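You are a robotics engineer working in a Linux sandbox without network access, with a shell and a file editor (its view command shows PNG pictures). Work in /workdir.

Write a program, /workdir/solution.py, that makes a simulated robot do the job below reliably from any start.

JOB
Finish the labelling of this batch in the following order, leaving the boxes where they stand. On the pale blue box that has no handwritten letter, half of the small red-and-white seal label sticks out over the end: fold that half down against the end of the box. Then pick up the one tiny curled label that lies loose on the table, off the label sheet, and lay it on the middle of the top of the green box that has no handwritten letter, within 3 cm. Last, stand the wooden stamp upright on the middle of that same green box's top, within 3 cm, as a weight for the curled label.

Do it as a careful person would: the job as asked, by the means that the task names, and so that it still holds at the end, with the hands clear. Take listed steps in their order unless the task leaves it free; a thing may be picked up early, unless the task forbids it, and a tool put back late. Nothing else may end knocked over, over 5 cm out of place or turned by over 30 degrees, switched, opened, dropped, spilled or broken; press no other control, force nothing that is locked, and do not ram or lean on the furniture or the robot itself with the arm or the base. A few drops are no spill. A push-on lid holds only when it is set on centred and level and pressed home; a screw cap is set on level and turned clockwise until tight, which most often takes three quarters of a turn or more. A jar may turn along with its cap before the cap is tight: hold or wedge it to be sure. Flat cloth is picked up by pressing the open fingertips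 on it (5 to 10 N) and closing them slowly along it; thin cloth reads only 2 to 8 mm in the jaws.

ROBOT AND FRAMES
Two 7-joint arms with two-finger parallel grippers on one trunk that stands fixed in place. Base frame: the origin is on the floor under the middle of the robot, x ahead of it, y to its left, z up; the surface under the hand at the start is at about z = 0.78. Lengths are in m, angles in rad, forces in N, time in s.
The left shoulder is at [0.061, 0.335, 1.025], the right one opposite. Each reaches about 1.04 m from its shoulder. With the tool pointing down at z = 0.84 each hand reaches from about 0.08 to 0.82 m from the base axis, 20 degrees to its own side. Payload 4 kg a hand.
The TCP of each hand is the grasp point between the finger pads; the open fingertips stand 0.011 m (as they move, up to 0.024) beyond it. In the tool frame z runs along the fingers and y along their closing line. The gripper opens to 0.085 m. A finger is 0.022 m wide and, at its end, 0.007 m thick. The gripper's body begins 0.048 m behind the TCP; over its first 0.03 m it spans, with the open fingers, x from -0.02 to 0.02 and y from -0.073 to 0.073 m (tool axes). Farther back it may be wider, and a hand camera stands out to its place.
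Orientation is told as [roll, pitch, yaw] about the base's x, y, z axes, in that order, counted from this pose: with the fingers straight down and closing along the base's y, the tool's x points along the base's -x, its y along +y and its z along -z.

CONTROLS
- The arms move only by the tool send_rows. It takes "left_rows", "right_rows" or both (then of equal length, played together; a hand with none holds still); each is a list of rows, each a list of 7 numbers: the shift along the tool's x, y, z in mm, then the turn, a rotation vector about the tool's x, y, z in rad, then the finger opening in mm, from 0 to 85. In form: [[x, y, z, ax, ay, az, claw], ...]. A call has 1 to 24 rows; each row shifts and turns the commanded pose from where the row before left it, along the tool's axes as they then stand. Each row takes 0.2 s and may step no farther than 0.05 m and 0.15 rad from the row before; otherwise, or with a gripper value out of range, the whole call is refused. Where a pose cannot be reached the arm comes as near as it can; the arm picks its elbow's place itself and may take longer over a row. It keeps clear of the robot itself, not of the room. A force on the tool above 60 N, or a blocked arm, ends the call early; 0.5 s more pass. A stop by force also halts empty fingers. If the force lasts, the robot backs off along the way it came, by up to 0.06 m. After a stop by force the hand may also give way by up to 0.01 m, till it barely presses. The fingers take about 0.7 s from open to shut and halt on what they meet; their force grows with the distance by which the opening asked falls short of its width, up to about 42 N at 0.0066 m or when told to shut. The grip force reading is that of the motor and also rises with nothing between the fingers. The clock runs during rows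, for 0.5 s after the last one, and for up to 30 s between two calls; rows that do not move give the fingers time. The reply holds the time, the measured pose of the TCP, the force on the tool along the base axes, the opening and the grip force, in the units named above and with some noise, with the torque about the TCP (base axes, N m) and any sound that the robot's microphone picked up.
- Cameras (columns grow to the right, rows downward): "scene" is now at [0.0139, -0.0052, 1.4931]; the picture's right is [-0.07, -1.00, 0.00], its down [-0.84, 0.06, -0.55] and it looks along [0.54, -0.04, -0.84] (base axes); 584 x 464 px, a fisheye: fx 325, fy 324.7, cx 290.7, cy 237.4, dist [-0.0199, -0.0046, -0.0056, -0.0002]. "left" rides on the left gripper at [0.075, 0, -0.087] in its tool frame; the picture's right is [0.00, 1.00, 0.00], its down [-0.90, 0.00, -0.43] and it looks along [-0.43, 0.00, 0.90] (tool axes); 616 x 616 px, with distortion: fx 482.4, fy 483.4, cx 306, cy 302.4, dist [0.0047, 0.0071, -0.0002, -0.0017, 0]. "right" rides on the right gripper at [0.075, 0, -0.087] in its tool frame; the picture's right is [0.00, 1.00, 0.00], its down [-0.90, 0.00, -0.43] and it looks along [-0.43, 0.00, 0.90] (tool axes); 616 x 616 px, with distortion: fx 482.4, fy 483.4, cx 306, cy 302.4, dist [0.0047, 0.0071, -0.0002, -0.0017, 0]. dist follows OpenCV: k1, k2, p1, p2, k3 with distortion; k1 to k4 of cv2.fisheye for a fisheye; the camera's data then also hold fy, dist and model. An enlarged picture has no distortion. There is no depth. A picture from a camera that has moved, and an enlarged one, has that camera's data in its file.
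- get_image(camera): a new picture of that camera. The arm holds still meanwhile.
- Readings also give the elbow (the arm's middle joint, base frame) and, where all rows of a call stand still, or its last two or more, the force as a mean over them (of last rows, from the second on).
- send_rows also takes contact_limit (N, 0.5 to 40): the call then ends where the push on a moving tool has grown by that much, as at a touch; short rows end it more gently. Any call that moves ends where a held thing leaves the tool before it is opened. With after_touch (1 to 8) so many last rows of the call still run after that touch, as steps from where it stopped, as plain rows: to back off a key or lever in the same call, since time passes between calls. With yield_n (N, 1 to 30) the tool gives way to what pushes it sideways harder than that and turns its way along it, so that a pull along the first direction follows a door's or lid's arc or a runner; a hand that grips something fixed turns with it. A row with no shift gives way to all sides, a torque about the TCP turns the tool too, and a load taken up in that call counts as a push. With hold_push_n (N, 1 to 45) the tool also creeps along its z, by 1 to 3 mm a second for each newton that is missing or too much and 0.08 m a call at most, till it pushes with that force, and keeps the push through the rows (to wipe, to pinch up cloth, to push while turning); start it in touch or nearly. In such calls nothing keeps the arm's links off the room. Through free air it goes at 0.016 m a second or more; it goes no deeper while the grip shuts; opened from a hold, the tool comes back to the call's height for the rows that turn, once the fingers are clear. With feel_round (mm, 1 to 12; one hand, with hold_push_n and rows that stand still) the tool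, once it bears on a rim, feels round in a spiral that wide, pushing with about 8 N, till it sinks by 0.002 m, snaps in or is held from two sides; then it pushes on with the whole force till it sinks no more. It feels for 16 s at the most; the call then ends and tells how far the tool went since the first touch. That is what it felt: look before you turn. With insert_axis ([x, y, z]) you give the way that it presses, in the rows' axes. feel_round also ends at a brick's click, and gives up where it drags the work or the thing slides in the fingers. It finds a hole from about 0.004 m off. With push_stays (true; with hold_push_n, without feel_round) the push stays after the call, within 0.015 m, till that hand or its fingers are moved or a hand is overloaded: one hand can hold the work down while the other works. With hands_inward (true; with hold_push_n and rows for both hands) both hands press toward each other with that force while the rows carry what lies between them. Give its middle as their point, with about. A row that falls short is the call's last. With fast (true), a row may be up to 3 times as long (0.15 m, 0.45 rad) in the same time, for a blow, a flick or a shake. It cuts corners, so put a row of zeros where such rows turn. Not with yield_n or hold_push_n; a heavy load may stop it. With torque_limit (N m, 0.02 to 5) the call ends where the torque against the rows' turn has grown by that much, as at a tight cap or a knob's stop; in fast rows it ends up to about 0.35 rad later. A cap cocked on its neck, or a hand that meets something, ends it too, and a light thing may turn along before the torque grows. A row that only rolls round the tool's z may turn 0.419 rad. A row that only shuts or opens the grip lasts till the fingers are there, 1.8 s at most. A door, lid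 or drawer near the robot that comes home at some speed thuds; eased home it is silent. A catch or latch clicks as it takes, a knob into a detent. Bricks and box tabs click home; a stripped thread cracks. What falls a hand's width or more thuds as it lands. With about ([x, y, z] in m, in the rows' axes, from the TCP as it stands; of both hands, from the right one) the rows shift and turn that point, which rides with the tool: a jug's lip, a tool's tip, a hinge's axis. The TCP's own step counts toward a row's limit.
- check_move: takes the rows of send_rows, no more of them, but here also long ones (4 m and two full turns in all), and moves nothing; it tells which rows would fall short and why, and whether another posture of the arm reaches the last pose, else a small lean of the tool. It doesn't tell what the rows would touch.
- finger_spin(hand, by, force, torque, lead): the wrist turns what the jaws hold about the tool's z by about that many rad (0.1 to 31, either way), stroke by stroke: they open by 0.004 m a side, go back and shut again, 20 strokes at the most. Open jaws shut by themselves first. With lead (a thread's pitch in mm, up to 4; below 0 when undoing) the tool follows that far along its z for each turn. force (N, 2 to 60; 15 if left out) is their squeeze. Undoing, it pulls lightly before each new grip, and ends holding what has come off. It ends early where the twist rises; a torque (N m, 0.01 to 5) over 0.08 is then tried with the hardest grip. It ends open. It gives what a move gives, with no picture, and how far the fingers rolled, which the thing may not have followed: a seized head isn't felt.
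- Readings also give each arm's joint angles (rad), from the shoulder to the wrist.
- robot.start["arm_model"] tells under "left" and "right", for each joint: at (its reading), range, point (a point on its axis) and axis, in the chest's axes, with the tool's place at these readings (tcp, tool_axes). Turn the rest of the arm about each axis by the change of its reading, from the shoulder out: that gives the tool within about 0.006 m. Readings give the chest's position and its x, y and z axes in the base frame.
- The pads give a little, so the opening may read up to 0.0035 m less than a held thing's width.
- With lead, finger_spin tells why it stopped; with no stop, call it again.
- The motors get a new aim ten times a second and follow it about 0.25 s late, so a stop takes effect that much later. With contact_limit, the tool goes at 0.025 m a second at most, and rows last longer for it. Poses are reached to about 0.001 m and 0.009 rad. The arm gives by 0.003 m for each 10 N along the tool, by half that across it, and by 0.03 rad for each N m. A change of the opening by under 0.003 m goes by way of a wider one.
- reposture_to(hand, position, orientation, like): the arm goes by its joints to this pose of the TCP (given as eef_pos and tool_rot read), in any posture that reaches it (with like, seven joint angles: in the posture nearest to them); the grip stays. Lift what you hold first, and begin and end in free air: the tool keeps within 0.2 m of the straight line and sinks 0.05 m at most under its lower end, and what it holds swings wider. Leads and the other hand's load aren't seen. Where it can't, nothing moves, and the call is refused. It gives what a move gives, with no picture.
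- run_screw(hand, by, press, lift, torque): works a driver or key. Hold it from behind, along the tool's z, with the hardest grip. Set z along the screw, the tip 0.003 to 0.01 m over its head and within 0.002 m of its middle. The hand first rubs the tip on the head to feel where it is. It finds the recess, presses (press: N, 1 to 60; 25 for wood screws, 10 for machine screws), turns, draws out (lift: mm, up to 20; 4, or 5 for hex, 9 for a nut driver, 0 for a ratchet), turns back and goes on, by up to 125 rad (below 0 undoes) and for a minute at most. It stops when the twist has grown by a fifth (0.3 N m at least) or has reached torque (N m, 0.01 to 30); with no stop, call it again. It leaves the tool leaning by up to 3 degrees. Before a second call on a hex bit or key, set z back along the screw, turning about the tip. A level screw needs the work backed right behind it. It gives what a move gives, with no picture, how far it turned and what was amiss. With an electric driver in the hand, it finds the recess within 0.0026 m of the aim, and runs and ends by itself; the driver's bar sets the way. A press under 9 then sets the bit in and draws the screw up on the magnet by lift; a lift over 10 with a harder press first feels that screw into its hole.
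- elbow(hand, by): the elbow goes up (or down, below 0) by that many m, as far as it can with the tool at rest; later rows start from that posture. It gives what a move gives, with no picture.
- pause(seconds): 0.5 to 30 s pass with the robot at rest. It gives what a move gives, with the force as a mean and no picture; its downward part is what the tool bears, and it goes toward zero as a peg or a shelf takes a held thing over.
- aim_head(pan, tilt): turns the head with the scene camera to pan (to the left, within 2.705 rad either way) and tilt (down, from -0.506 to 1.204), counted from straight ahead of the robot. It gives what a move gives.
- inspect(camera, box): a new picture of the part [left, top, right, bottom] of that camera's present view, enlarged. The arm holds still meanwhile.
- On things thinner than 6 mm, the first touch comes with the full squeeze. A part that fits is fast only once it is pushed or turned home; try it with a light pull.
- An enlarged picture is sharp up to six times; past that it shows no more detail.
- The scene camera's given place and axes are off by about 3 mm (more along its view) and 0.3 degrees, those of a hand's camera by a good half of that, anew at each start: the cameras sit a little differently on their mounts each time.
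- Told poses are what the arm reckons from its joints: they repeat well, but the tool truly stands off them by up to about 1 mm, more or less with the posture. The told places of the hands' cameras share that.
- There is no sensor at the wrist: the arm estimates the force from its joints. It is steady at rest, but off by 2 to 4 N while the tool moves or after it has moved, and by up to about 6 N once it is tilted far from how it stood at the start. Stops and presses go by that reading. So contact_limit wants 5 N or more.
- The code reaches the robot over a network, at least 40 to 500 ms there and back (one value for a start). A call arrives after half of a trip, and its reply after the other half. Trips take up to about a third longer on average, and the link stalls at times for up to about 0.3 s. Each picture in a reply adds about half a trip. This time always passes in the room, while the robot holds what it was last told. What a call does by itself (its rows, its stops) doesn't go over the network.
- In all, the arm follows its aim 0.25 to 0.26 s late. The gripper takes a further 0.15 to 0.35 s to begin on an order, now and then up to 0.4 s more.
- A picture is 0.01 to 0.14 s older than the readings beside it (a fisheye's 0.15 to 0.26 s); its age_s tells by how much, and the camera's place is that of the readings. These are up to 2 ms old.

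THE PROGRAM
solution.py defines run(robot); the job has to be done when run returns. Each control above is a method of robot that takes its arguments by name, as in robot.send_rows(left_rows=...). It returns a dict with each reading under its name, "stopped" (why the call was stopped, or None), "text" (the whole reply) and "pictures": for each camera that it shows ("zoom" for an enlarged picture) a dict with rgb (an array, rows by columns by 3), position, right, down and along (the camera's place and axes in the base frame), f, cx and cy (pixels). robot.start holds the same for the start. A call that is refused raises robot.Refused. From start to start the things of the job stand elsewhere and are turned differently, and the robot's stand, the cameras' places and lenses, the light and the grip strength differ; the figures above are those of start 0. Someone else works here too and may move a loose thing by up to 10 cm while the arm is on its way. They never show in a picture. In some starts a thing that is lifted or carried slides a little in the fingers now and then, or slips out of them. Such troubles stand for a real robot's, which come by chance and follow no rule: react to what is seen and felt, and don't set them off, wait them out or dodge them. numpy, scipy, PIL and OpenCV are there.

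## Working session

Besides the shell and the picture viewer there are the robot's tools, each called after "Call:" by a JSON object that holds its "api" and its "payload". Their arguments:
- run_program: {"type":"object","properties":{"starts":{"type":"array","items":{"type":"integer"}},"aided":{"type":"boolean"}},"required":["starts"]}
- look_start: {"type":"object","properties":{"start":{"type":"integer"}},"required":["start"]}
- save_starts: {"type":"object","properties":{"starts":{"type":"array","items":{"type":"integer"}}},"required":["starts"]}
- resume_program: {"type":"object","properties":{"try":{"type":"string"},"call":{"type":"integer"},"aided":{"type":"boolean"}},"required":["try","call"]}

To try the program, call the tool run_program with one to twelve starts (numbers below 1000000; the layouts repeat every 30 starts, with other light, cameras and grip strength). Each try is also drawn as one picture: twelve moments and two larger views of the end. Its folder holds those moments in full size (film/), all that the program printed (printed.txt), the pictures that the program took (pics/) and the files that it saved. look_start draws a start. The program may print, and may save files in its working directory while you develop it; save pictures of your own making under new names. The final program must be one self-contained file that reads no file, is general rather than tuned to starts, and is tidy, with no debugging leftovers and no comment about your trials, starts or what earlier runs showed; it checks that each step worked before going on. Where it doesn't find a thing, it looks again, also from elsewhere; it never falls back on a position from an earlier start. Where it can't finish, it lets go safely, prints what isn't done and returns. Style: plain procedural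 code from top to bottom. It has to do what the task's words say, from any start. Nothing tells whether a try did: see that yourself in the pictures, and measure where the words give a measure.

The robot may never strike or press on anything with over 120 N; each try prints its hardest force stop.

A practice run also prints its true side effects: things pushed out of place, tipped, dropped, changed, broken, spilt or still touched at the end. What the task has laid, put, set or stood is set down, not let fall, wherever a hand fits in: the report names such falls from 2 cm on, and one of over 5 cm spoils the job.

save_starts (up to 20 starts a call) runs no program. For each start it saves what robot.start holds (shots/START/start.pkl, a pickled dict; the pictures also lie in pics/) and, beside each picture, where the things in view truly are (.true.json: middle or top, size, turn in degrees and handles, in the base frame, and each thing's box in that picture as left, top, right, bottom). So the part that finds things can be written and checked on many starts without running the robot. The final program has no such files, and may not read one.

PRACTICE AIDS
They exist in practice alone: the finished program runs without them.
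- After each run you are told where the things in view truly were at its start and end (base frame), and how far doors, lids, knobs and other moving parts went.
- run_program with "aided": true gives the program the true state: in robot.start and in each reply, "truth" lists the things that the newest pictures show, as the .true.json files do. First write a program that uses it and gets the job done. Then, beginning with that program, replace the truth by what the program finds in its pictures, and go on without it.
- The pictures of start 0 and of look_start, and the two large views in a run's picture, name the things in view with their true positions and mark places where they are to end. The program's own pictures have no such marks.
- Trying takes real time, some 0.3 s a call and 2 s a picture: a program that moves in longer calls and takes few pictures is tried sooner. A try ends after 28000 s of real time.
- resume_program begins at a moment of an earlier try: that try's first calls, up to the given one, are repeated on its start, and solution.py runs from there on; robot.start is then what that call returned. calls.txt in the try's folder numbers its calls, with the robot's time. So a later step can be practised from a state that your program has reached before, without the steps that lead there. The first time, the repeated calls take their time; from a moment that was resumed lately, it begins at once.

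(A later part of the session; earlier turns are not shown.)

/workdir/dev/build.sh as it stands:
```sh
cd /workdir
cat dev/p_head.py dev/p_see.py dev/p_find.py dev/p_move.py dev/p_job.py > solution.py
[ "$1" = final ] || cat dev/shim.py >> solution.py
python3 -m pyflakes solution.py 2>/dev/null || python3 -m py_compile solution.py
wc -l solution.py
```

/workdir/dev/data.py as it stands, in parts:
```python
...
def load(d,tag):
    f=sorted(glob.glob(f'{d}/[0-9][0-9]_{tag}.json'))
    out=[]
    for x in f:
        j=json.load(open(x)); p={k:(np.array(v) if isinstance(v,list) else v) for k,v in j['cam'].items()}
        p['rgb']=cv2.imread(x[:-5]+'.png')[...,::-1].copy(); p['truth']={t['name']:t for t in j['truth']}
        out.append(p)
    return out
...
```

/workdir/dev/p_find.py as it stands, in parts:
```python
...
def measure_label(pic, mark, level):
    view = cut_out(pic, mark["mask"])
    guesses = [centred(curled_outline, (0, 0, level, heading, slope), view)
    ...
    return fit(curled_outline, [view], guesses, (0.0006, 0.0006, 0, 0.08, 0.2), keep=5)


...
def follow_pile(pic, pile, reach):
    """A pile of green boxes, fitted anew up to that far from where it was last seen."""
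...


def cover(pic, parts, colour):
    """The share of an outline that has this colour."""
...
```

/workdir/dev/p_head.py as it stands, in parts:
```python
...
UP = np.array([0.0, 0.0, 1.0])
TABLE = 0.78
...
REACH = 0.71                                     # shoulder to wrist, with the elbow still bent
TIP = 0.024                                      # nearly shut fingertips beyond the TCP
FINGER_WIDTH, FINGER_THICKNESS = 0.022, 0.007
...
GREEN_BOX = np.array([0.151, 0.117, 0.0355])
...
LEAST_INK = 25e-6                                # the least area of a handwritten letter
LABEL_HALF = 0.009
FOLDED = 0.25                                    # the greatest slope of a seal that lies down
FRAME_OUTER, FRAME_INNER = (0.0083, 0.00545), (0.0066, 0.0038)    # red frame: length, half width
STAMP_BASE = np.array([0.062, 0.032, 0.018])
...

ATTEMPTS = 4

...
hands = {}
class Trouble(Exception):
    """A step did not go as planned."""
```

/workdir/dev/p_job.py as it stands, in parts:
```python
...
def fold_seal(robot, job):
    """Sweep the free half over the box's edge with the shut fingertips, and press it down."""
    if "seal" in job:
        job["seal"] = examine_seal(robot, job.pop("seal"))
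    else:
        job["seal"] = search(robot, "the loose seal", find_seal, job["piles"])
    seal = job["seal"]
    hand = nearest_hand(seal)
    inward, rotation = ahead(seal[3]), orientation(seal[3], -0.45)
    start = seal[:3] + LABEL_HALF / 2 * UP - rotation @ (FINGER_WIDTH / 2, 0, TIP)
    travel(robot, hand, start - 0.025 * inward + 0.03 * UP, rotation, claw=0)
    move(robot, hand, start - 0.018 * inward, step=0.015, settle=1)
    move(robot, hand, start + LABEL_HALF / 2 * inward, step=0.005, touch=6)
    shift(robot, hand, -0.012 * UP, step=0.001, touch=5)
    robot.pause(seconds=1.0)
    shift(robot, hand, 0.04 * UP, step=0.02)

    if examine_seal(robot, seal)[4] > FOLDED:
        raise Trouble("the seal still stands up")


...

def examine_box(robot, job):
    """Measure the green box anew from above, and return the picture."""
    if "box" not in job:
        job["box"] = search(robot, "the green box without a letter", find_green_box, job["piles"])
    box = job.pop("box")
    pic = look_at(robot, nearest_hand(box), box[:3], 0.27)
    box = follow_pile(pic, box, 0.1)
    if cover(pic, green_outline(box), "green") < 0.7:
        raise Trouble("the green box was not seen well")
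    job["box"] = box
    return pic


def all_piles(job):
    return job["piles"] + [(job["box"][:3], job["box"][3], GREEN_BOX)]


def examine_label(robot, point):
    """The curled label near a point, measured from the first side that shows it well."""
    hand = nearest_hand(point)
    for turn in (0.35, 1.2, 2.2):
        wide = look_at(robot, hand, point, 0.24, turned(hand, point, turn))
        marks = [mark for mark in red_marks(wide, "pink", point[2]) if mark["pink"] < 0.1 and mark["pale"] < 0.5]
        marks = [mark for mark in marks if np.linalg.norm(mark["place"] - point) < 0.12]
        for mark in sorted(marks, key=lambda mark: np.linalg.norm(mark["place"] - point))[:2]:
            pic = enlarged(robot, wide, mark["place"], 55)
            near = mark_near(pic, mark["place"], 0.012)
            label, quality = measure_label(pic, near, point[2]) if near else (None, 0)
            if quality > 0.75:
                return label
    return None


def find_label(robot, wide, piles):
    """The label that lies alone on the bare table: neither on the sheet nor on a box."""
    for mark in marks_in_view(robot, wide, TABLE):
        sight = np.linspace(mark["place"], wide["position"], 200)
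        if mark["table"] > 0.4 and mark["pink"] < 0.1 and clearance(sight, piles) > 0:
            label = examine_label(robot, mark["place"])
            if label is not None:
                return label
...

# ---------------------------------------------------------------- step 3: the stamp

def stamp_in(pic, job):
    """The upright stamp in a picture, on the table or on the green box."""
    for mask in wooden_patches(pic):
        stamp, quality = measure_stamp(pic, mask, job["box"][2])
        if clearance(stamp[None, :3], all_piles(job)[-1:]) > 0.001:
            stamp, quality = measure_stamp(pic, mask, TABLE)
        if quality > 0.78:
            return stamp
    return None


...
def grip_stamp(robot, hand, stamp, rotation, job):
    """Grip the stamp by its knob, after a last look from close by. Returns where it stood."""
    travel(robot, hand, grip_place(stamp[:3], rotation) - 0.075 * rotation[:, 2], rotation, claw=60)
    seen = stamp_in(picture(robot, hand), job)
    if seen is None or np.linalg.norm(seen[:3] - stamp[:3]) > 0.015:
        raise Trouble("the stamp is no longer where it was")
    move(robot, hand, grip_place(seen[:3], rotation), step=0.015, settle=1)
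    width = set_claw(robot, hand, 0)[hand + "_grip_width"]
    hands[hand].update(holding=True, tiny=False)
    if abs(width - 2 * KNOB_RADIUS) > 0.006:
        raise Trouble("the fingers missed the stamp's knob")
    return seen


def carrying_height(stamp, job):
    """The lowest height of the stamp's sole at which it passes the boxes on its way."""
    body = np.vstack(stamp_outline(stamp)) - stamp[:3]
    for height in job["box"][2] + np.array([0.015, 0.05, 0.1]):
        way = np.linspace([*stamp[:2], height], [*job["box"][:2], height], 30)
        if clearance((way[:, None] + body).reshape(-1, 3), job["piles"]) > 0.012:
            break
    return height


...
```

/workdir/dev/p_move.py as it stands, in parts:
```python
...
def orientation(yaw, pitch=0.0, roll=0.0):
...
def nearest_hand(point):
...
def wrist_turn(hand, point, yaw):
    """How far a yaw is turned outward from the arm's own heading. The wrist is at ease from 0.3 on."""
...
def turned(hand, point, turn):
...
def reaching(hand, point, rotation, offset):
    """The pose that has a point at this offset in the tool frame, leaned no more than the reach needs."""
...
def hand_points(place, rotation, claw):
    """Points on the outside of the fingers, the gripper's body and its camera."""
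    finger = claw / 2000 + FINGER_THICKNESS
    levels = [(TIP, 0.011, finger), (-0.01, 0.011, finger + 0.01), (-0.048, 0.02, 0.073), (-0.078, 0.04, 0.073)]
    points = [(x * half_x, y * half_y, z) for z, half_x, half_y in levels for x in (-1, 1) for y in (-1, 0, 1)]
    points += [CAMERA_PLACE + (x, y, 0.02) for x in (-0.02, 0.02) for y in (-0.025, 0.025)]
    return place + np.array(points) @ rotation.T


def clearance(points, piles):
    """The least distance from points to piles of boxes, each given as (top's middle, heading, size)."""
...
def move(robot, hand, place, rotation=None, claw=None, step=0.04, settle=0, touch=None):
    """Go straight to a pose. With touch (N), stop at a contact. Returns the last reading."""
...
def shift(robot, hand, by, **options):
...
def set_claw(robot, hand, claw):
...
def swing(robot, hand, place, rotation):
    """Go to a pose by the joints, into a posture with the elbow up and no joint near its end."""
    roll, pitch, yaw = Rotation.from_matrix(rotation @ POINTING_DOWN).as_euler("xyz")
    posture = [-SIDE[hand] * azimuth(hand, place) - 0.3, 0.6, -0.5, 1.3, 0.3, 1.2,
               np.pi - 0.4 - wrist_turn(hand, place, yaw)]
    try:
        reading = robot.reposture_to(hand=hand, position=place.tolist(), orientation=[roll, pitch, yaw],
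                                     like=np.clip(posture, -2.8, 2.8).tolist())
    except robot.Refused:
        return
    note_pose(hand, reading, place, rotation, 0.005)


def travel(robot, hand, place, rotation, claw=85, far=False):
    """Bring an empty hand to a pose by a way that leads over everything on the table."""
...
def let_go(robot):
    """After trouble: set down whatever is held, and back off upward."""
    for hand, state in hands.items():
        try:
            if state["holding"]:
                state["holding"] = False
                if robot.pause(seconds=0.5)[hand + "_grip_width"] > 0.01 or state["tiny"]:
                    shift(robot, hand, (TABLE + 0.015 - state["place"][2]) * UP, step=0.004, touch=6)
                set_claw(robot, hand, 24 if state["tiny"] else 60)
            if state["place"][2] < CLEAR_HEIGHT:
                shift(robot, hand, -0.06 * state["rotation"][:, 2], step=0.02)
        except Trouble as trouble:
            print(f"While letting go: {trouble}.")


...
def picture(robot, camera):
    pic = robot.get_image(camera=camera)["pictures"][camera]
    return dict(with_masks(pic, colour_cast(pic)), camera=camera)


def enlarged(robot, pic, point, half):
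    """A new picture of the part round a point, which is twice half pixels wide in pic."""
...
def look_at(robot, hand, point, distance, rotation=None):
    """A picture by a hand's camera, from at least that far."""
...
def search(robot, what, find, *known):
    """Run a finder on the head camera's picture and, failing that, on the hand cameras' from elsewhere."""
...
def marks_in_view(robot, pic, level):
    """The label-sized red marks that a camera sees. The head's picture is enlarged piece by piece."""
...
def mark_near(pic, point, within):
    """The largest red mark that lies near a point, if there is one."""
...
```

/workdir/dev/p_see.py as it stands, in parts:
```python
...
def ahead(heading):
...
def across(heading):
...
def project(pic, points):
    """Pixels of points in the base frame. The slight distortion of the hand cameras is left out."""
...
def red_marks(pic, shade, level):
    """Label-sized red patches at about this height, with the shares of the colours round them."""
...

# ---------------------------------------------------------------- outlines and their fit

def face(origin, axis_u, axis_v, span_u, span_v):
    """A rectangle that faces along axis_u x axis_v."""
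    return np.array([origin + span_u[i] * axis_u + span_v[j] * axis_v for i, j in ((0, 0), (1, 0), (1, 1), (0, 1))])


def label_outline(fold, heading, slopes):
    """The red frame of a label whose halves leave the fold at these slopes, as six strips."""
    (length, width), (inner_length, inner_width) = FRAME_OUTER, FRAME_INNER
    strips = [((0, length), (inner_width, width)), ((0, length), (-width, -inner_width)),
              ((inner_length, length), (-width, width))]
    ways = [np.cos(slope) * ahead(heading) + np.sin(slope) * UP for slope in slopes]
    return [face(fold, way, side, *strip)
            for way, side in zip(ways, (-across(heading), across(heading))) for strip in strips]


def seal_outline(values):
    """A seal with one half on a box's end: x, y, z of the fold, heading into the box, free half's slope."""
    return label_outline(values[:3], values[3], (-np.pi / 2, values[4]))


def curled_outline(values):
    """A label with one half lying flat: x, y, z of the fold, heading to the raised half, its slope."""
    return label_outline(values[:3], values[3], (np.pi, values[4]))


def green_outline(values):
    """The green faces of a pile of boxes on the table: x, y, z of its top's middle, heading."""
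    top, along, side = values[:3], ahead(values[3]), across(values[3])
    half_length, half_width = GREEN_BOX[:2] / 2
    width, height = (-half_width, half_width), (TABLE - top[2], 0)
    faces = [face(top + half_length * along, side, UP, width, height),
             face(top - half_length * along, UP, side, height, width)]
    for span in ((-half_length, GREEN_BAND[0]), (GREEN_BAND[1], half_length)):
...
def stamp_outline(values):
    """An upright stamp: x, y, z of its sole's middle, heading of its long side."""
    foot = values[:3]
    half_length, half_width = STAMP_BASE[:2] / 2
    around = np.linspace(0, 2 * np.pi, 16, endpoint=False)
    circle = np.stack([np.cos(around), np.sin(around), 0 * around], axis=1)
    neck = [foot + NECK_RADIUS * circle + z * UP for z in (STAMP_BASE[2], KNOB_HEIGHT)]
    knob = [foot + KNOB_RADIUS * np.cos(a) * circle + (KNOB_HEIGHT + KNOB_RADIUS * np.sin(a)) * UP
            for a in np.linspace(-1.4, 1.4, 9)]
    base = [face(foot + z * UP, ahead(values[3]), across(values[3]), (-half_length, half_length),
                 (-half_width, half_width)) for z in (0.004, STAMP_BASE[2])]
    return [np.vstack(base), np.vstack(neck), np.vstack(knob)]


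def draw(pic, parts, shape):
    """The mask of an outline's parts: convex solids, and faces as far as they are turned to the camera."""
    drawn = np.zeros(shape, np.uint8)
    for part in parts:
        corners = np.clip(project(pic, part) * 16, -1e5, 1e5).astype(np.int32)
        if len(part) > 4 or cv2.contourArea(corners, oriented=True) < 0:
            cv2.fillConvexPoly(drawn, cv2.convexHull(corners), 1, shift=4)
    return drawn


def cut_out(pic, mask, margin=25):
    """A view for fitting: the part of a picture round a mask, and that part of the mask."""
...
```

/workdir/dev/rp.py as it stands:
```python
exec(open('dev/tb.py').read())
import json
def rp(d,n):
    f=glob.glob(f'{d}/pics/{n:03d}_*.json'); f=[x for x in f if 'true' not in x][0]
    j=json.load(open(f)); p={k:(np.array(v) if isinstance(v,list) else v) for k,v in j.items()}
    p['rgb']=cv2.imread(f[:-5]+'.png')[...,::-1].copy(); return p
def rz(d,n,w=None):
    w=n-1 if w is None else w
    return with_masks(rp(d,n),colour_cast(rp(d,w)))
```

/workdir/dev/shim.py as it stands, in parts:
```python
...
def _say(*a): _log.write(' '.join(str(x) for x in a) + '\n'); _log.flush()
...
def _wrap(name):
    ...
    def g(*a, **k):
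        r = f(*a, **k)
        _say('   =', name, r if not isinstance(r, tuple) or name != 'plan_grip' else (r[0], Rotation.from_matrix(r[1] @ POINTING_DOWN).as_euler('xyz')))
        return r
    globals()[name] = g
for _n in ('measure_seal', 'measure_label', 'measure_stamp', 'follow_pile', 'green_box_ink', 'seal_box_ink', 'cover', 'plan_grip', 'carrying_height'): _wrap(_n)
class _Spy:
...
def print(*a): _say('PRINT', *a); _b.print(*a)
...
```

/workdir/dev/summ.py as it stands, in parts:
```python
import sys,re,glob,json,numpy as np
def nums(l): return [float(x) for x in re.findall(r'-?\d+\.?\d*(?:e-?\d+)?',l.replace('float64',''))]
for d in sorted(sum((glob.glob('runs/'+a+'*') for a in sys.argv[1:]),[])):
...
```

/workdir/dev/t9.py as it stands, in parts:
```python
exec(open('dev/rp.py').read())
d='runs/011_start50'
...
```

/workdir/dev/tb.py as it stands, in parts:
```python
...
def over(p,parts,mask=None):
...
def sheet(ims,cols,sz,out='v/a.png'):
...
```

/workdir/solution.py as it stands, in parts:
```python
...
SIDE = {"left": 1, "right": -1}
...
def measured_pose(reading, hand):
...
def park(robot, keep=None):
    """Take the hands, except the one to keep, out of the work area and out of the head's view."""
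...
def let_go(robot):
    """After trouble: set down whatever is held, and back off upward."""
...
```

View /workdir/v/a.png

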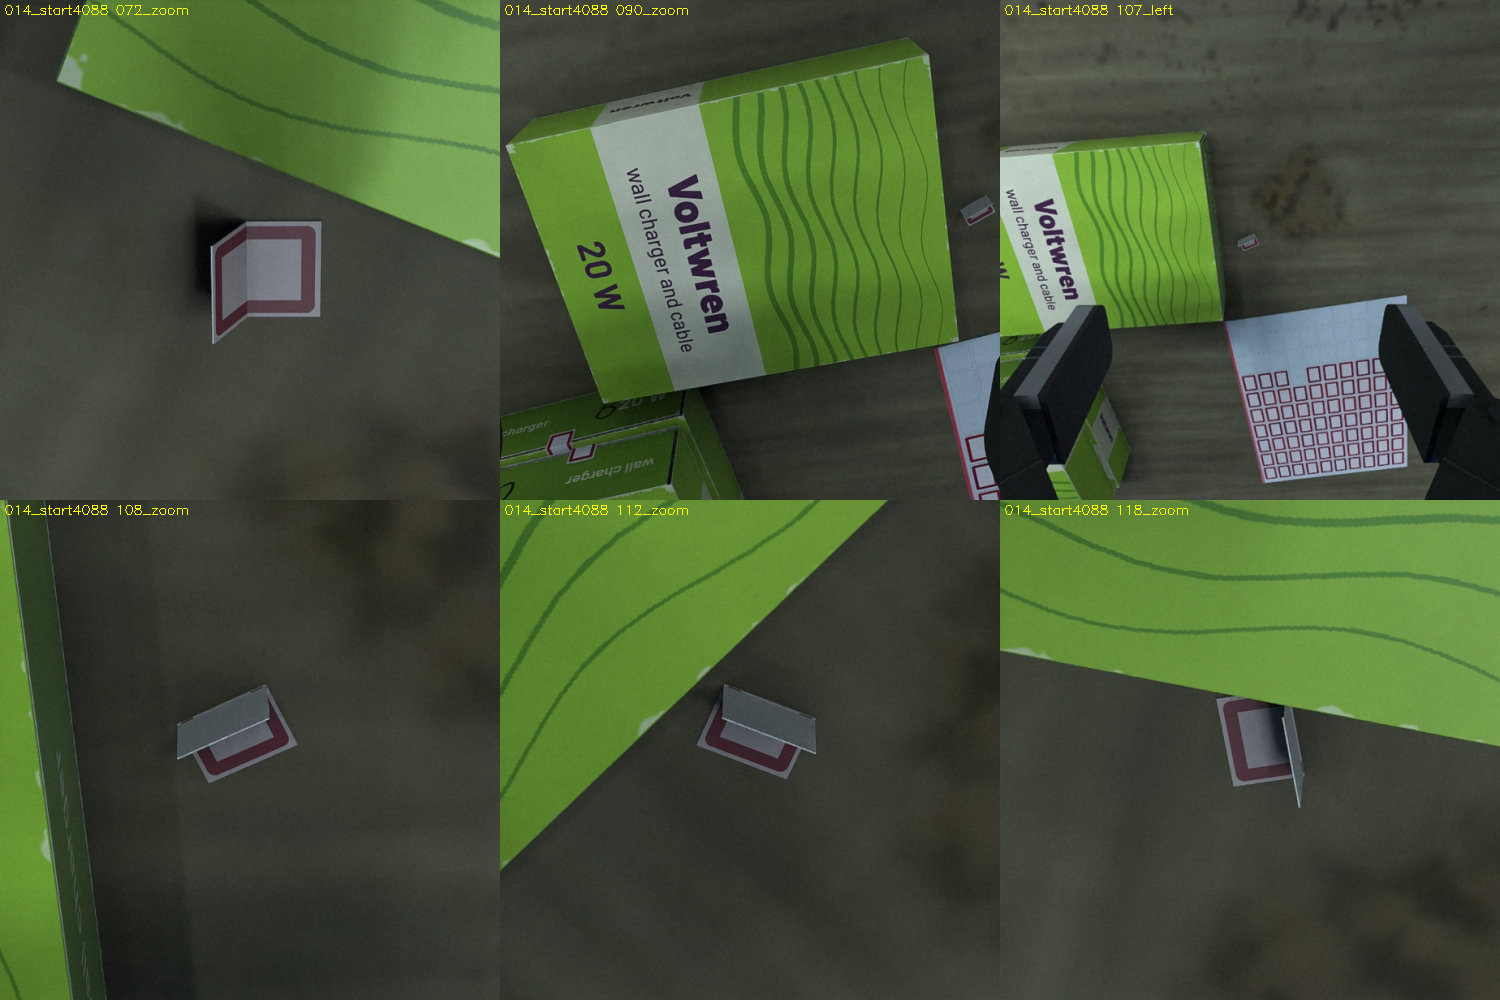

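```bash
cd /workdir && for d in runs/01[234]_*; do echo -n "$(basename $d): held "; grep -E 'move<pinch_label<lay_label|move<lay_label' $d/log.txt | grep -oE ' w [0-9.]+' | awk '$2<0.005{printf "%s ", $2}'; echo -n " | empty "; grep -E 'fold_seal' $d/log.txt | grep -oE ' w [0-9.]+' | awk '$2<0.005{printf "%s ", $2}'; echo; done
```

```text
012_start50: held 0.0003 0.0003 0.0003  | empty 0.0 0.0 0.0 0.0 0.0 
013_start120: held 0.0004 0.0004 0.0004  | empty 0.0 0.0 0.0 0.0 0.0 
013_start123: held 0.0003 0.0003 0.0003  | empty 0.0 0.0 0.0 0.0 0.0 
013_start127: held 0.0003 0.0003 0.0003  | empty 0.0 0.0 0.0 0.0 0.0 
013_start130: held 0.0004 0.0004 0.0004  | empty 0.0 0.0 0.0 0.0 0.0 
013_start132: held 0.0003 0.0003 0.0003  | empty 0.0 0.0 0.0 0.0 0.0 
013_start138: held 0.0004 0.0004 0.0004  | empty 0.0 0.0 0.0 0.0 0.0 
013_start144: held 0.0003 0.0003 0.0003  | empty 0.0 0.0 0.0 0.0 0.0 
013_start149: held 0.0004 0.0004 0.0004  | empty 0.0 0.0 0.0 0.0 0.0 
014_start1021: held 0.0004 0.0004 0.0004  | empty 0.0 0.0 0.0 0.0 0.0 
014_start10219: held 0.0004 0.0004 0.0004  | empty 0.0 0.0 0.0 0.0 0.0 
014_start11242: held 0.0005 0.0 0.0 0.0 0.0  | empty 0.0 0.0 0.0 0.0 0.0 
014_start12265: held 0.0004 0.0004 0.0004  | empty 0.0 0.0 0.0 0.0 0.0 
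014_start2044: held 0.0003 0.0003 0.0003  | empty 0.0 0.0 0.0 0.0 0.0 
014_start3065: held 0.0003 0.0003 0.0003  | empty 0.0 0.0 0.0 0.0 0.0 
014_start4088: held 0.0  | empty 0.0 0.0 0.0 0.0 0.0 
014_start5111: held 0.0004 0.0004 0.0004  | empty 0.0 0.0 0.0 0.0 0.0 
014_start6133: held 0.0004 0.0004 0.0004  | empty 0.0 0.0 0.0 0.0 0.0 
014_start7154: held 0.0003 0.0003 0.0003  | empty 0.0 0.0 0.0 0.0 0.0 
014_start8176: held 0.0003 0.0003 0.0003  | empty 0.0 0.0 0.0 0.0 0.0 
014_start9197: held 0.0004 0.0004 0.0004  | empty 0.0 0.0 0.0 0.0 0.0 
```

```bash
cd /workdir && mkdir -p dev/bak1 && cp dev/p_*.py dev/shim.py dev/bak1/ && python3 - <<'E'
import re
def sub(f,a,b,n=1):
    s=open(f).read(); assert s.count(a)>=1,(f,a); open(f,'w').write(s.replace(a,b) if n==0 else s.replace(a,b,n))
f='dev/p_see.py'
sub(f,'''# ---------------------------------------------------------------- outlines and their fit

def face(origin, axis_u, axis_v, span_u, span_v):
    """A rectangle that faces along axis_u x axis_v."""
    return np.array([origin + span_u[i] * axis_u + span_v[j] * axis_v for i, j in ((0, 0), (1, 0), (1, 1), (0, 1))])


def label_outline(fold, heading, slopes):
    """The red frame of a label whose halves leave the fold at these slopes, as six strips."""
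    (length, width), (inner_length, inner_width) = FRAME_OUTER, FRAME_INNER
    strips = [((0, length), (inner_width, width)), ((0, length), (-width, -inner_width)),
              ((inner_length, length), (-width, width))]
    ways = [np.cos(slope) * ahead(heading) + np.sin(slope) * UP for slope in slopes]
    return [face(fold, way, side, *strip)
            for way, side in zip(ways, (-across(heading), across(heading))) for strip in strips]


def seal_outline(values):
    """A seal with one half on a box's end: x, y, z of the fold, heading into the box, free half's slope."""
    return label_outline(values[:3], values[3], (-np.pi / 2, values[4]))


def curled_outline(values):
    """A label with one half lying flat: x, y, z of the fold, heading to the raised half, its slope."""
    return label_outline(values[:3], values[3], (np.pi, values[4]))
''','''# ---------------------------------------------------------------- outlines and their fit
# An outline is a list of convex parts: (corners, 1 if it has the thing's colour or 0 if it is blank).

def face(origin, axis_u, axis_v, span_u, span_v, shade=1):
    """A rectangle that faces along axis_u x axis_v."""
    corners = [origin + span_u[i] * axis_u + span_v[j] * axis_v for i, j in ((0, 0), (1, 0), (1, 1), (0, 1))]
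    return np.array(corners), shade


def label_halves(heading, slopes):
    """The axes of a label's halves, which leave the fold at these slopes."""
    return [(np.cos(slope) * ahead(heading) + np.sin(slope) * UP, side * across(heading))
            for slope, side in zip(slopes, (-1, 1))]


def red_frame(fold, halves):
    (length, width), (inner_length, inner_width) = FRAME_OUTER, FRAME_INNER
    strips = [((0, length), (inner_width, width)), ((0, length), (-width, -inner_width)),
              ((inner_length, length), (-width, width))]
    return [face(fold, *axes, *strip) for axes in halves for strip in strips]


def seal_outline(values):
    """A seal with one half on a box's end: x, y, z of the fold, heading into the box, free half's slope."""
    return red_frame(values[:3], label_halves(values[3], (-np.pi / 2, values[4])))


def curled_outline(values):
    """A label with one half lying flat: x, y, z of the fold, heading to the raised half, its slope."""
    halves = label_halves(values[3], (np.pi, values[4]))
    way, side = halves[1]
    back = face(values[:3], way, -side, (0, LABEL_HALF), (-LABEL_WIDTH / 2, LABEL_WIDTH / 2), shade=0)
    return red_frame(values[:3], halves) + [back]
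''')
sub(f,'''    base = [face(foot + z * UP, ahead(values[3]), across(values[3]), (-half_length, half_length),
                 (-half_width, half_width)) for z in (0.004, STAMP_BASE[2])]
    return [np.vstack(base), np.vstack(neck), np.vstack(knob)]
''','''    base = [face(foot + z * UP, ahead(values[3]), across(values[3]), (-half_length, half_length),
                 (-half_width, half_width))[0] for z in (0.004, STAMP_BASE[2])]
    return [(np.vstack(solid), 1) for solid in (base, neck, knob)]
''')
sub(f,'''    for part in parts:
        corners = np.clip(project(pic, part) * 16, -1e5, 1e5).astype(np.int32)
        if len(part) > 4 or cv2.contourArea(corners, oriented=True) < 0:
            cv2.fillConvexPoly(drawn, cv2.convexHull(corners), 1, shift=4)
''','''    for corners, shade in parts:
        pixels = np.clip(project(pic, corners) * 16, -1e5, 1e5).astype(np.int32)
        if len(corners) > 4 or cv2.contourArea(pixels, oriented=True) < 0:
            cv2.fillConvexPoly(drawn, cv2.convexHull(pixels), shade, shift=4)
''')
sub('dev/p_head.py','LABEL_HALF = 0.009\n','LABEL_HALF, LABEL_WIDTH = 0.009, 0.012\n')
sub('dev/p_job.py','body = np.vstack(stamp_outline(stamp)) - stamp[:3]','body = np.vstack([corners for corners, _ in stamp_outline(stamp)]) - stamp[:3]')
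sub('dev/tb.py','for part in parts:','for part,_ in parts:')
E
cat > dev/t_lab.py <<'E'
exec(open('dev/rp.py').read())
exec(open('dev/p_move.py').read())
ims=[]
for d,ns,lv,pt in (('runs/014_start4088',(65,72,108,112,118),.78,(.68,.075)),('runs/014_start11242',(93,100),.8155,(.62,.195))):
    for n in ns:
        p=rz(d,n); m=mark_near(p,np.array([*pt,lv]),.03)
        t=time.time(); v,q=measure_label(p,m,lv); print(n,v,round(q,3),round(time.time()-t,2))
        vw=cut_out(p,m['mask'],60); im=over(dict(vw[0]),[]) if 0 else over(p,curled_outline(v))
        x,y=m['pixel'].astype(int); ims.append(im[max(y-130,0):y+130,max(x-130,0):x+130])
sheet(ims,4,300)
E
python3 dev/t_lab.py
```

```text
65 [0.693 0.078 0.78  0.435 1.19 ] 0.913 0.4
72 [0.693 0.081 0.78  0.449 1.161] 0.888 0.43
108 [0.679 0.073 0.78  3.544 1.652] 0.91 0.42
112 [0.679 0.074 0.78  3.576 1.641] 0.904 0.41
118 [0.679 0.075 0.78  3.593 1.654] 0.783 0.42
93 [0.62  0.196 0.816 0.421 0.2  ] 0.757 0.4
100 [0.62  0.196 0.816 0.418 0.301] 0.889 0.39
```

View /workdir/v/a.png

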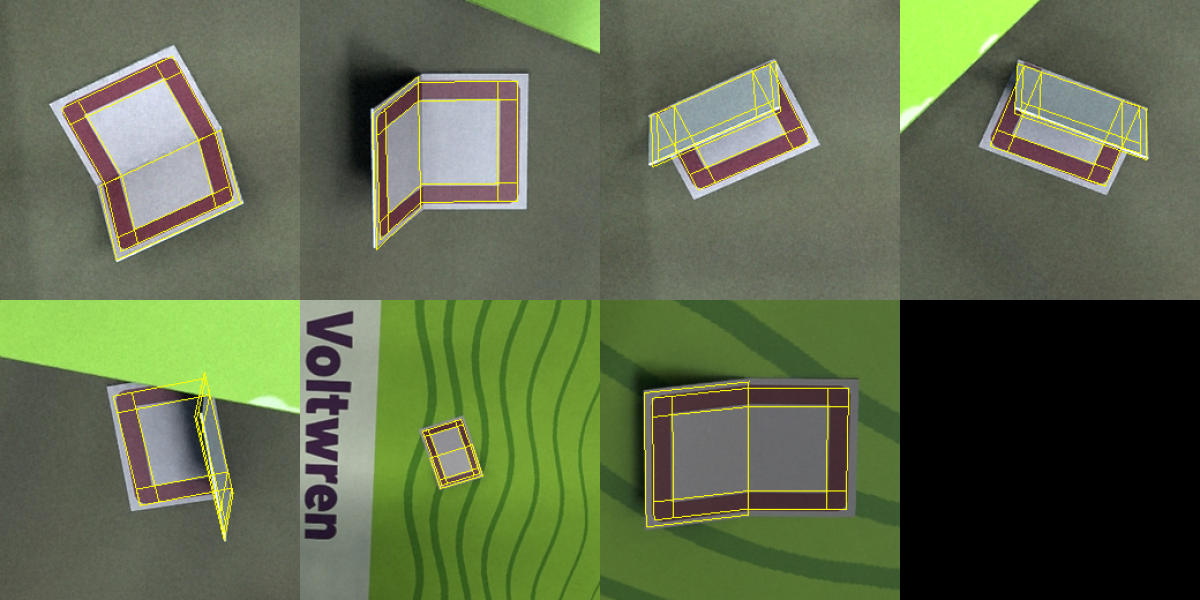

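```bash
cd /workdir && python3 - <<'E'
def sub(f,a,b,n=1):
    s=open(f).read(); assert s.count(a)>=1,(f,a); open(f,'w').write(s.replace(a,b) if n==0 else s.replace(a,b,n))
s=open('dev/p_job.py').read()
i=s.index('def examine_box'); j=s.index('# ---------------------------------------------------------------- step 3')
new='''def examine_box(robot, job):
    """Measure the green box anew from above."""
    if "box" not in job:
        job["box"] = search(robot, "the green box without a letter", find_green_box, job["piles"])
    box = job.pop("box")
    pic = look_at(robot, nearest_hand(box), box[:3], 0.26)
    box = follow_pile(pic, box, 0.1)
    if cover(pic, green_outline(box), "green") < 0.7:
        raise Trouble("the green box was not seen well")
    job["box"] = box


def all_piles(job):
    return job["piles"] + [(job["box"][:3], job["box"][3], GREEN_BOX)]


def on_box(job, point):
    return clearance(point[None, :3], all_piles(job)[-1:]) < 0.001


def off_middle(job, point):
    return np.linalg.norm(point[:2] - job["box"][:2])


def lies_loose(mark, pic, job):
    """Whether a mark lies alone on the bare table: neither on the sheet nor on a box."""
    sight = np.linspace(mark["place"], pic["position"], 200)
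    return mark["table"] > 0.4 and mark["pink"] < 0.1 and mark["pale"] < 0.3 and clearance(sight, all_piles(job)) > 0


def examine_label(robot, point, job):
    """The curled label, on the green box or on the table round a point, from the first side that shows it well."""
    hand = nearest_hand(point)
    for turn in (0.35, 1.2, 2.2):
        wide = look_at(robot, hand, point, 0.26, turned(hand, point, turn))
        marks = [mark for mark in red_marks(wide, "pink", job["box"][2]) if on_box(job, mark["place"])]
        marks += [mark for mark in red_marks(wide, "pink", TABLE) if lies_loose(mark, wide, job)]
        for mark in marks[:3]:
            pic = enlarged(robot, wide, mark["place"], 55)
            near = mark_near(pic, mark["place"], 0.012)
            label, quality = measure_label(pic, near, mark["place"][2]) if near else (None, 0)
            if quality > 0.72:
                return label
    return None


def find_label(robot, wide, job):
    for mark in marks_in_view(robot, wide, TABLE):
        label = examine_label(robot, mark["place"], job) if lies_loose(mark, wide, job) else None
        if label is not None:
            return label
    return None


def plan_pinch(hand, label, job):
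    """Where and how turned to pinch: across the label's fold, as nearly as the boxes leave room for it."""
    fold, heading = label[:3], label[3]
    yaw = min(heading + np.pi / 2, heading - np.pi / 2, key=lambda yaw: abs(wrist_turn(hand, fold, yaw) - 1.5))
    piles = job["piles"] if on_box(job, fold) else all_piles(job)
    plans = []
    for turn in np.arange(-1.5, 1.6, 0.15):
        for aside in (0, -0.003, 0.003, -0.006, 0.006):
            spot, upright = fold + aside * across(heading), orientation(yaw + turn)
            room = clearance(hand_points(*reaching(hand, spot, upright, TIPS), PINCH_CLAW), piles)
            if room > 0.001 and wrist_turn(hand, spot, yaw + turn) < 3.6:
                plans.append((abs(turn) + 60 * abs(aside) + 300 * max(0.003 - room, 0), spot, upright))
    if not plans:
        raise Trouble("there is no room for the fingers round the label")
    return min(plans, key=lambda plan: plan[0])[1:]


def pinch_label(robot, hand, label, job):
    """Pinch the label and lift it. Returns the hand's rotation and how high its tips were over the ground."""
    spot, upright = plan_pinch(hand, label, job)
    travel(robot, hand, *reaching(hand, spot + 0.08 * UP, upright, TIPS), claw=PINCH_CLAW)
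    if not mark_near(enlarged(robot, picture(robot, hand), spot, 70), label[:3], 0.01):
        raise Trouble("the label is no longer where it was")

    place, rotation = reaching(hand, spot + 0.012 * UP, upright, TIPS)
    move(robot, hand, place, rotation, step=0.02, settle=1)
    shift(robot, hand, -0.018 * UP, step=0.002, touch=5)
    shift(robot, hand, 0.001 * UP, settle=1)
    height = (hands[hand]["place"] + rotation @ TIPS - spot)[2]
    if height > 0.006:
        raise Trouble("the fingers met something before the table")
    set_claw(robot, hand, 0)
    hands[hand]["holding"] = True
    lifted = np.array([spot[0], spot[1], job["box"][2] + 0.025])
    reading = move(robot, hand, *reaching(hand, lifted, upright, TIPS), step=0.01, settle=1)
    if reading[hand + "_grip_width"] < EMPTY_GRIP:
        raise Trouble("the label stayed behind")
    return upright, height


def lay_label(robot, job):
    """Pinch up the curled label and lay it on the middle of the green box."""
    examine_box(robot, job)
    top = job["box"][:3]
    label = examine_label(robot, top, job)
    if label is None:
        label = search(robot, "the curled label", find_label, job)
    if off_middle(job, label) > NEAR_MIDDLE:
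        hand = nearest_hand(label)
        upright, height = pinch_label(robot, hand, label, job)
        place, rotation = reaching(hand, top + 0.025 * UP, upright, TIPS)
        move(robot, hand, place, rotation, step=0.02)
        move(robot, hand, place + (height + 0.002 - 0.025) * UP, step=0.004, settle=1, touch=5)
        hands[hand]["holding"] = False
        set_claw(robot, hand, 6)
        shift(robot, hand, 0.002 * UP, claw=24, settle=2)
        move(robot, hand, *reaching(hand, top + 0.06 * UP, upright, TIPS), step=0.015)
        examine_box(robot, job)
        label = examine_label(robot, job["box"][:3], job)
    if label is None or off_middle(job, label) > NEAR_MIDDLE:
        raise Trouble("the label does not lie on the middle of the box")
    job["label"] = label - [*job["box"][:3], 0, 0]


'''
open('dev/p_job.py','w').write(s[:i]+new+s[j:])
f='dev/p_job.py'
sub(f,"if clearance(stamp[None, :3], all_piles(job)[-1:]) > 0.001:","if not on_box(job, stamp):")
sub(f,"hands[hand].update(holding=True, tiny=False)",'hands[hand]["holding"] = True')
f='dev/p_move.py'
sub(f,'''            if state["holding"]:
                state["holding"] = False
                if robot.pause(seconds=0.5)[hand + "_grip_width"] > 0.01 or state["tiny"]:
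                    shift(robot, hand, (TABLE + 0.015 - state["place"][2]) * UP, step=0.004, touch=6)
                set_claw(robot, hand, 24 if state["tiny"] else 60)
''','''            width = robot.pause(seconds=0.5)[hand + "_grip_width"] if state["holding"] else 0
            state["holding"] = False
            if width > EMPTY_GRIP:
                shift(robot, hand, (TABLE + 0.015 - state["place"][2]) * UP, step=0.004, touch=6)
                set_claw(robot, hand, min(1000 * width + 24, 85))
''')
sub(f,'levels = [(TIP, 0.011, finger)','levels = [(TIPS[2], 0.011, finger)')
f='dev/p_head.py'
sub(f,'TIP = 0.024                                      # nearly shut fingertips beyond the TCP','TIPS = np.array([0.0, 0.0, 0.024])               # the nearly shut fingertips, in the tool frame\nEMPTY_GRIP = 0.00015                             # shut fingers with paper between them read more')
sub(f,'ATTEMPTS = 4','# The job.\nNEAR_MIDDLE = 0.016                              # what is accepted, of the 3 cm that are allowed\nPINCH_CLAW = 28\nATTEMPTS = 5')
sub('dev/p_job.py',"rotation @ (FINGER_WIDTH / 2, 0, TIP)","rotation @ (TIPS + (FINGER_WIDTH / 2, 0, 0))")
E
grep -n "TIP\b" dev/p_*.py; sh dev/build.sh
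cat > dev/t_lab2.py <<'E'
exec(open('dev/rp.py').read())
exec(open('dev/p_move.py').read()); exec(open('dev/p_job.py').read())
import re
for d in sorted(glob.glob('runs/01[34]_*')):
    L=open(d+'/log.txt').read().split('\n')
    boxes=[np.array([float(x) for x in re.findall(r'-?\d+\.?\d*',L[i+1])]) for i,l in enumerate(L) if 'get_image' in l and 'examine_box' in l]
    ns=sorted(int(os.path.basename(f)[:3]) for f in glob.glob(d+'/pics/*_zoom.json') if abs(json.load(open(f))['f']/json.load(open(d+'/pics/000_left.json'))['f']-1.81)<.6 and json.load(open(f))['position'][2]<1.2 and glob.glob(f"{d}/pics/{int(os.path.basename(f)[:3])-1:03d}_left.json"))
    out=[]
    for n,b in zip(ns,boxes):
        w=rz(d,n-1,n-1); job={'box':b,'piles':[]}
        a=[m for m in red_marks(w,'pink',b[2]) if on_box(job,m['place'])]
        t=[m for m in red_marks(w,'pink',TABLE) if lies_loose(m,w,job)]
        out.append((n-1,[('B',*np.round((m['place']-b[:3])[:2]*1000).astype(int).tolist(),round(m['area']*1e6)) for m in a]+[('T',*np.round((m['place']-b[:3])[:2]*1000).astype(int).tolist(),round(m['table'],2),round(m['pale'],2)) for m in t]))
    print(d[5:],len(ns),len(boxes),str(out).replace('np.float64',''))
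E
python3 dev/t_lab2.py
```

```text
990 solution.py
013_start120 2 3 [(46, [('T', -34257, -207820, (0.85), (0.0))]), (91, [('B', -1, 0, 44)])]
013_start123 2 3 [(45, [('T', -34358, -207820, (0.83), (0.0))]), (89, [('B', 0, 0, 43)])]
013_start127 2 3 [(47, [('T', -34406, -240921, (0.94), (0.0))]), (92, [('B', -1, 0, 44), ('B', 12, -60, 13)])]
013_start130 2 3 [(47, [('T', -34260, -225870, (0.88), (0.0))]), (92, [('B', -3, -2, 48)])]
013_start132 2 3 [(48, [('T', -34357, -223869, (0.89), (0.0))]), (93, [('B', 0, 0, 41)])]
013_start138 2 3 [(46, [('T', -34363, -240922, (0.92), (0.0))]), (90, [('B', -5, -2, 38)])]
013_start144 2 3 [(48, [('T', -34408, -168719, (0.79), (0.0))]), (93, [('B', 0, 0, 36)])]
013_start149 2 3 [(48, [('T', -34358, -219871, (0.92), (0.0))]), (93, [('B', -1, -1, 43)])]
014_start1021 2 3 [(45, [('T', -34406, -223868, (0.89), (0.0))]), (89, [('B', 0, -1, 43)])]
014_start10219 2 3 [(45, [('T', -34359, -184768, (0.88), (0.0))]), (89, [('B', -2, -1, 40), ('B', 11, -60, 9), ('B', -34, -37, 7)])]
014_start11242 4 5 [(46, [('T', -34358, -169719, (0.8), (0.0))]), (92, [('B', 4, 15, 81), ('B', 12, -60, 8)]), (115, [('B', -5, 12, 82), ('B', 9, -63, 11)]), (137, [('B', 3, 16, 82), ('B', 17, -59, 11)])]
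014_start12265 2 3 [(46, [('T', -34258, -207820, (0.85), (0.0))]), (91, [('B', -1, -1, 42)])]
014_start2044 2 3 [(46, [('T', -34257, -221869, (0.89), (0.0))]), (90, [('B', 0, -1, 47)])]
014_start3065 2 3 [(45, [('T', -33257, -240920, (0.94), (0.0))]), (89, [('B', -2, -2, 39)])]
014_start4088 4 5 [(48, [('T', -34307, -241921, (0.91), (0.0))]), (89, [('T', 19, 96, (0.98), (0.0))]), (138, [('B', 12, -60, 11), ('T', 18, 96, (0.98), (0.0))]), (186, [('B', 12, -60, 13), ('T', 19, 96, (0.98), (0.0))])]
014_start5111 2 3 [(46, [('T', -34258, -187771, (0.84), (0.0))]), (91, [('B', -1, -1, 46)])]
014_start6133 2 3 [(45, [('T', -33256, -208819, (0.84), (0.0))]), (90, [('B', 0, 0, 51), ('B', 13, -61, 14)])]
014_start7154 2 3 [(46, [('T', -34360, -205819, (0.87), (0.0))]), (90, [('B', -2, -1, 41)])]
014_start8176 2 3 [(47, [('T', -34360, -225869, (0.88), (0.0)), ('T', -34407, -226010, (0.85), (0.0)), ('T', -34384, -226009, (0.72), (0.0)), ('T', -34187, -226055, (0.77), (0.0))]), (92, [('B', -3, -1, 49), ('B', -8, -35, 18), ('B', 11, -59, 14), ('B', -34, -36, 15)])]
014_start9197 2 3 [(46, [('T', -34407, -223871, (0.91), (0.0))]), (91, [('B', -2, -1, 38)])]
```

```bash
cd /workdir && python3 - <<'E'
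def sub(f,a,b,n=1):
    s=open(f).read(); assert s.count(a)>=1,(f,a); open(f,'w').write(s.replace(a,b) if n==0 else s.replace(a,b,n))
sub('dev/p_job.py','''lies_loose(mark, wide, job)]
        for mark in marks[:3]:''','''lies_loose(mark, wide, job)]
        for mark in sorted(marks, key=lambda mark: -mark["area"])[:3]:''')
sub('dev/shim.py',"'plan_grip', 'carrying_height')","'plan_grip', 'carrying_height', 'plan_pinch')")
sub('dev/shim.py',"_say('   =', name, r if not isinstance(r, tuple) or name != 'plan_grip' else","_say('   =', name, r if not name.startswith('plan_') else")
E
cat > dev/drop.py <<'E'

# ---- dev: label drops
_pinch = pinch_label
_state = {'n': 0}
def pinch_label(robot, hand, label, job):
    upright, height = _pinch(robot, hand, label, job)
    if _state['n'] >= 6: return upright, height
    _state['n'] += 1
    rng = _state['rng']; top = job['box'][:3]
    _state.setdefault('home', label[:3].copy()); home = _state['home']
    s = rng.choice([rng.uniform(0, .3), rng.uniform(0.1, .3), rng.uniform(.25, .7)])
    way = (top - home) * [1, 1, 0]
    at = home + s * way; at[2] = top[2] + 0.025
    u = way / np.linalg.norm(way)
    moving = rng.random() < .75
    if moving:
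        move(robot, hand, *reaching(hand, at - 0.04 * u, upright, TIPS), step=0.02)
        st = hands[hand]
        rows = [[*map(float, st['rotation'].T @ u * 20), 0, 0, 0, c] for c in (0, 0, 14, 14)]
        robot.send_rows(**{hand + '_rows': rows}); st['place'] = st['place'] + 0.08 * u; st['claw'] = 14
    else:
        move(robot, hand, *reaching(hand, at, upright, TIPS), step=0.02)
        set_claw(robot, hand, 14)
    hands[hand]['holding'] = False
    raise Trouble(f'DROP at {s:.2f} moving {moving}')
def _run(robot):
    for hand in SIDE:
        place, rotation = measured_pose(robot.start, hand)
        hands[hand] = {"place": place, "rotation": rotation, "claw": 85, "holding": False}
    _state['rng'] = np.random.default_rng(int(robot.start['pictures']['scene']['rgb'].sum()))
    robot.aim_head(pan=0.0, tilt=0.85)
    job = {"piles": []}
    bad = 0
    for _ in range(12):
        try:
            lay_label(robot, job); print('LAID', job['label']); break
        except (Trouble, robot.Refused) as t:
            print('T', t); let_go(robot)
            bad = 0 if 'DROP' in str(t) else bad + 1
            if bad >= 2 or 'not found' in str(t): break
    park(robot)
E
sh dev/build.sh; cat dev/drop.py >> solution.py
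```

```text
990 solution.py
```

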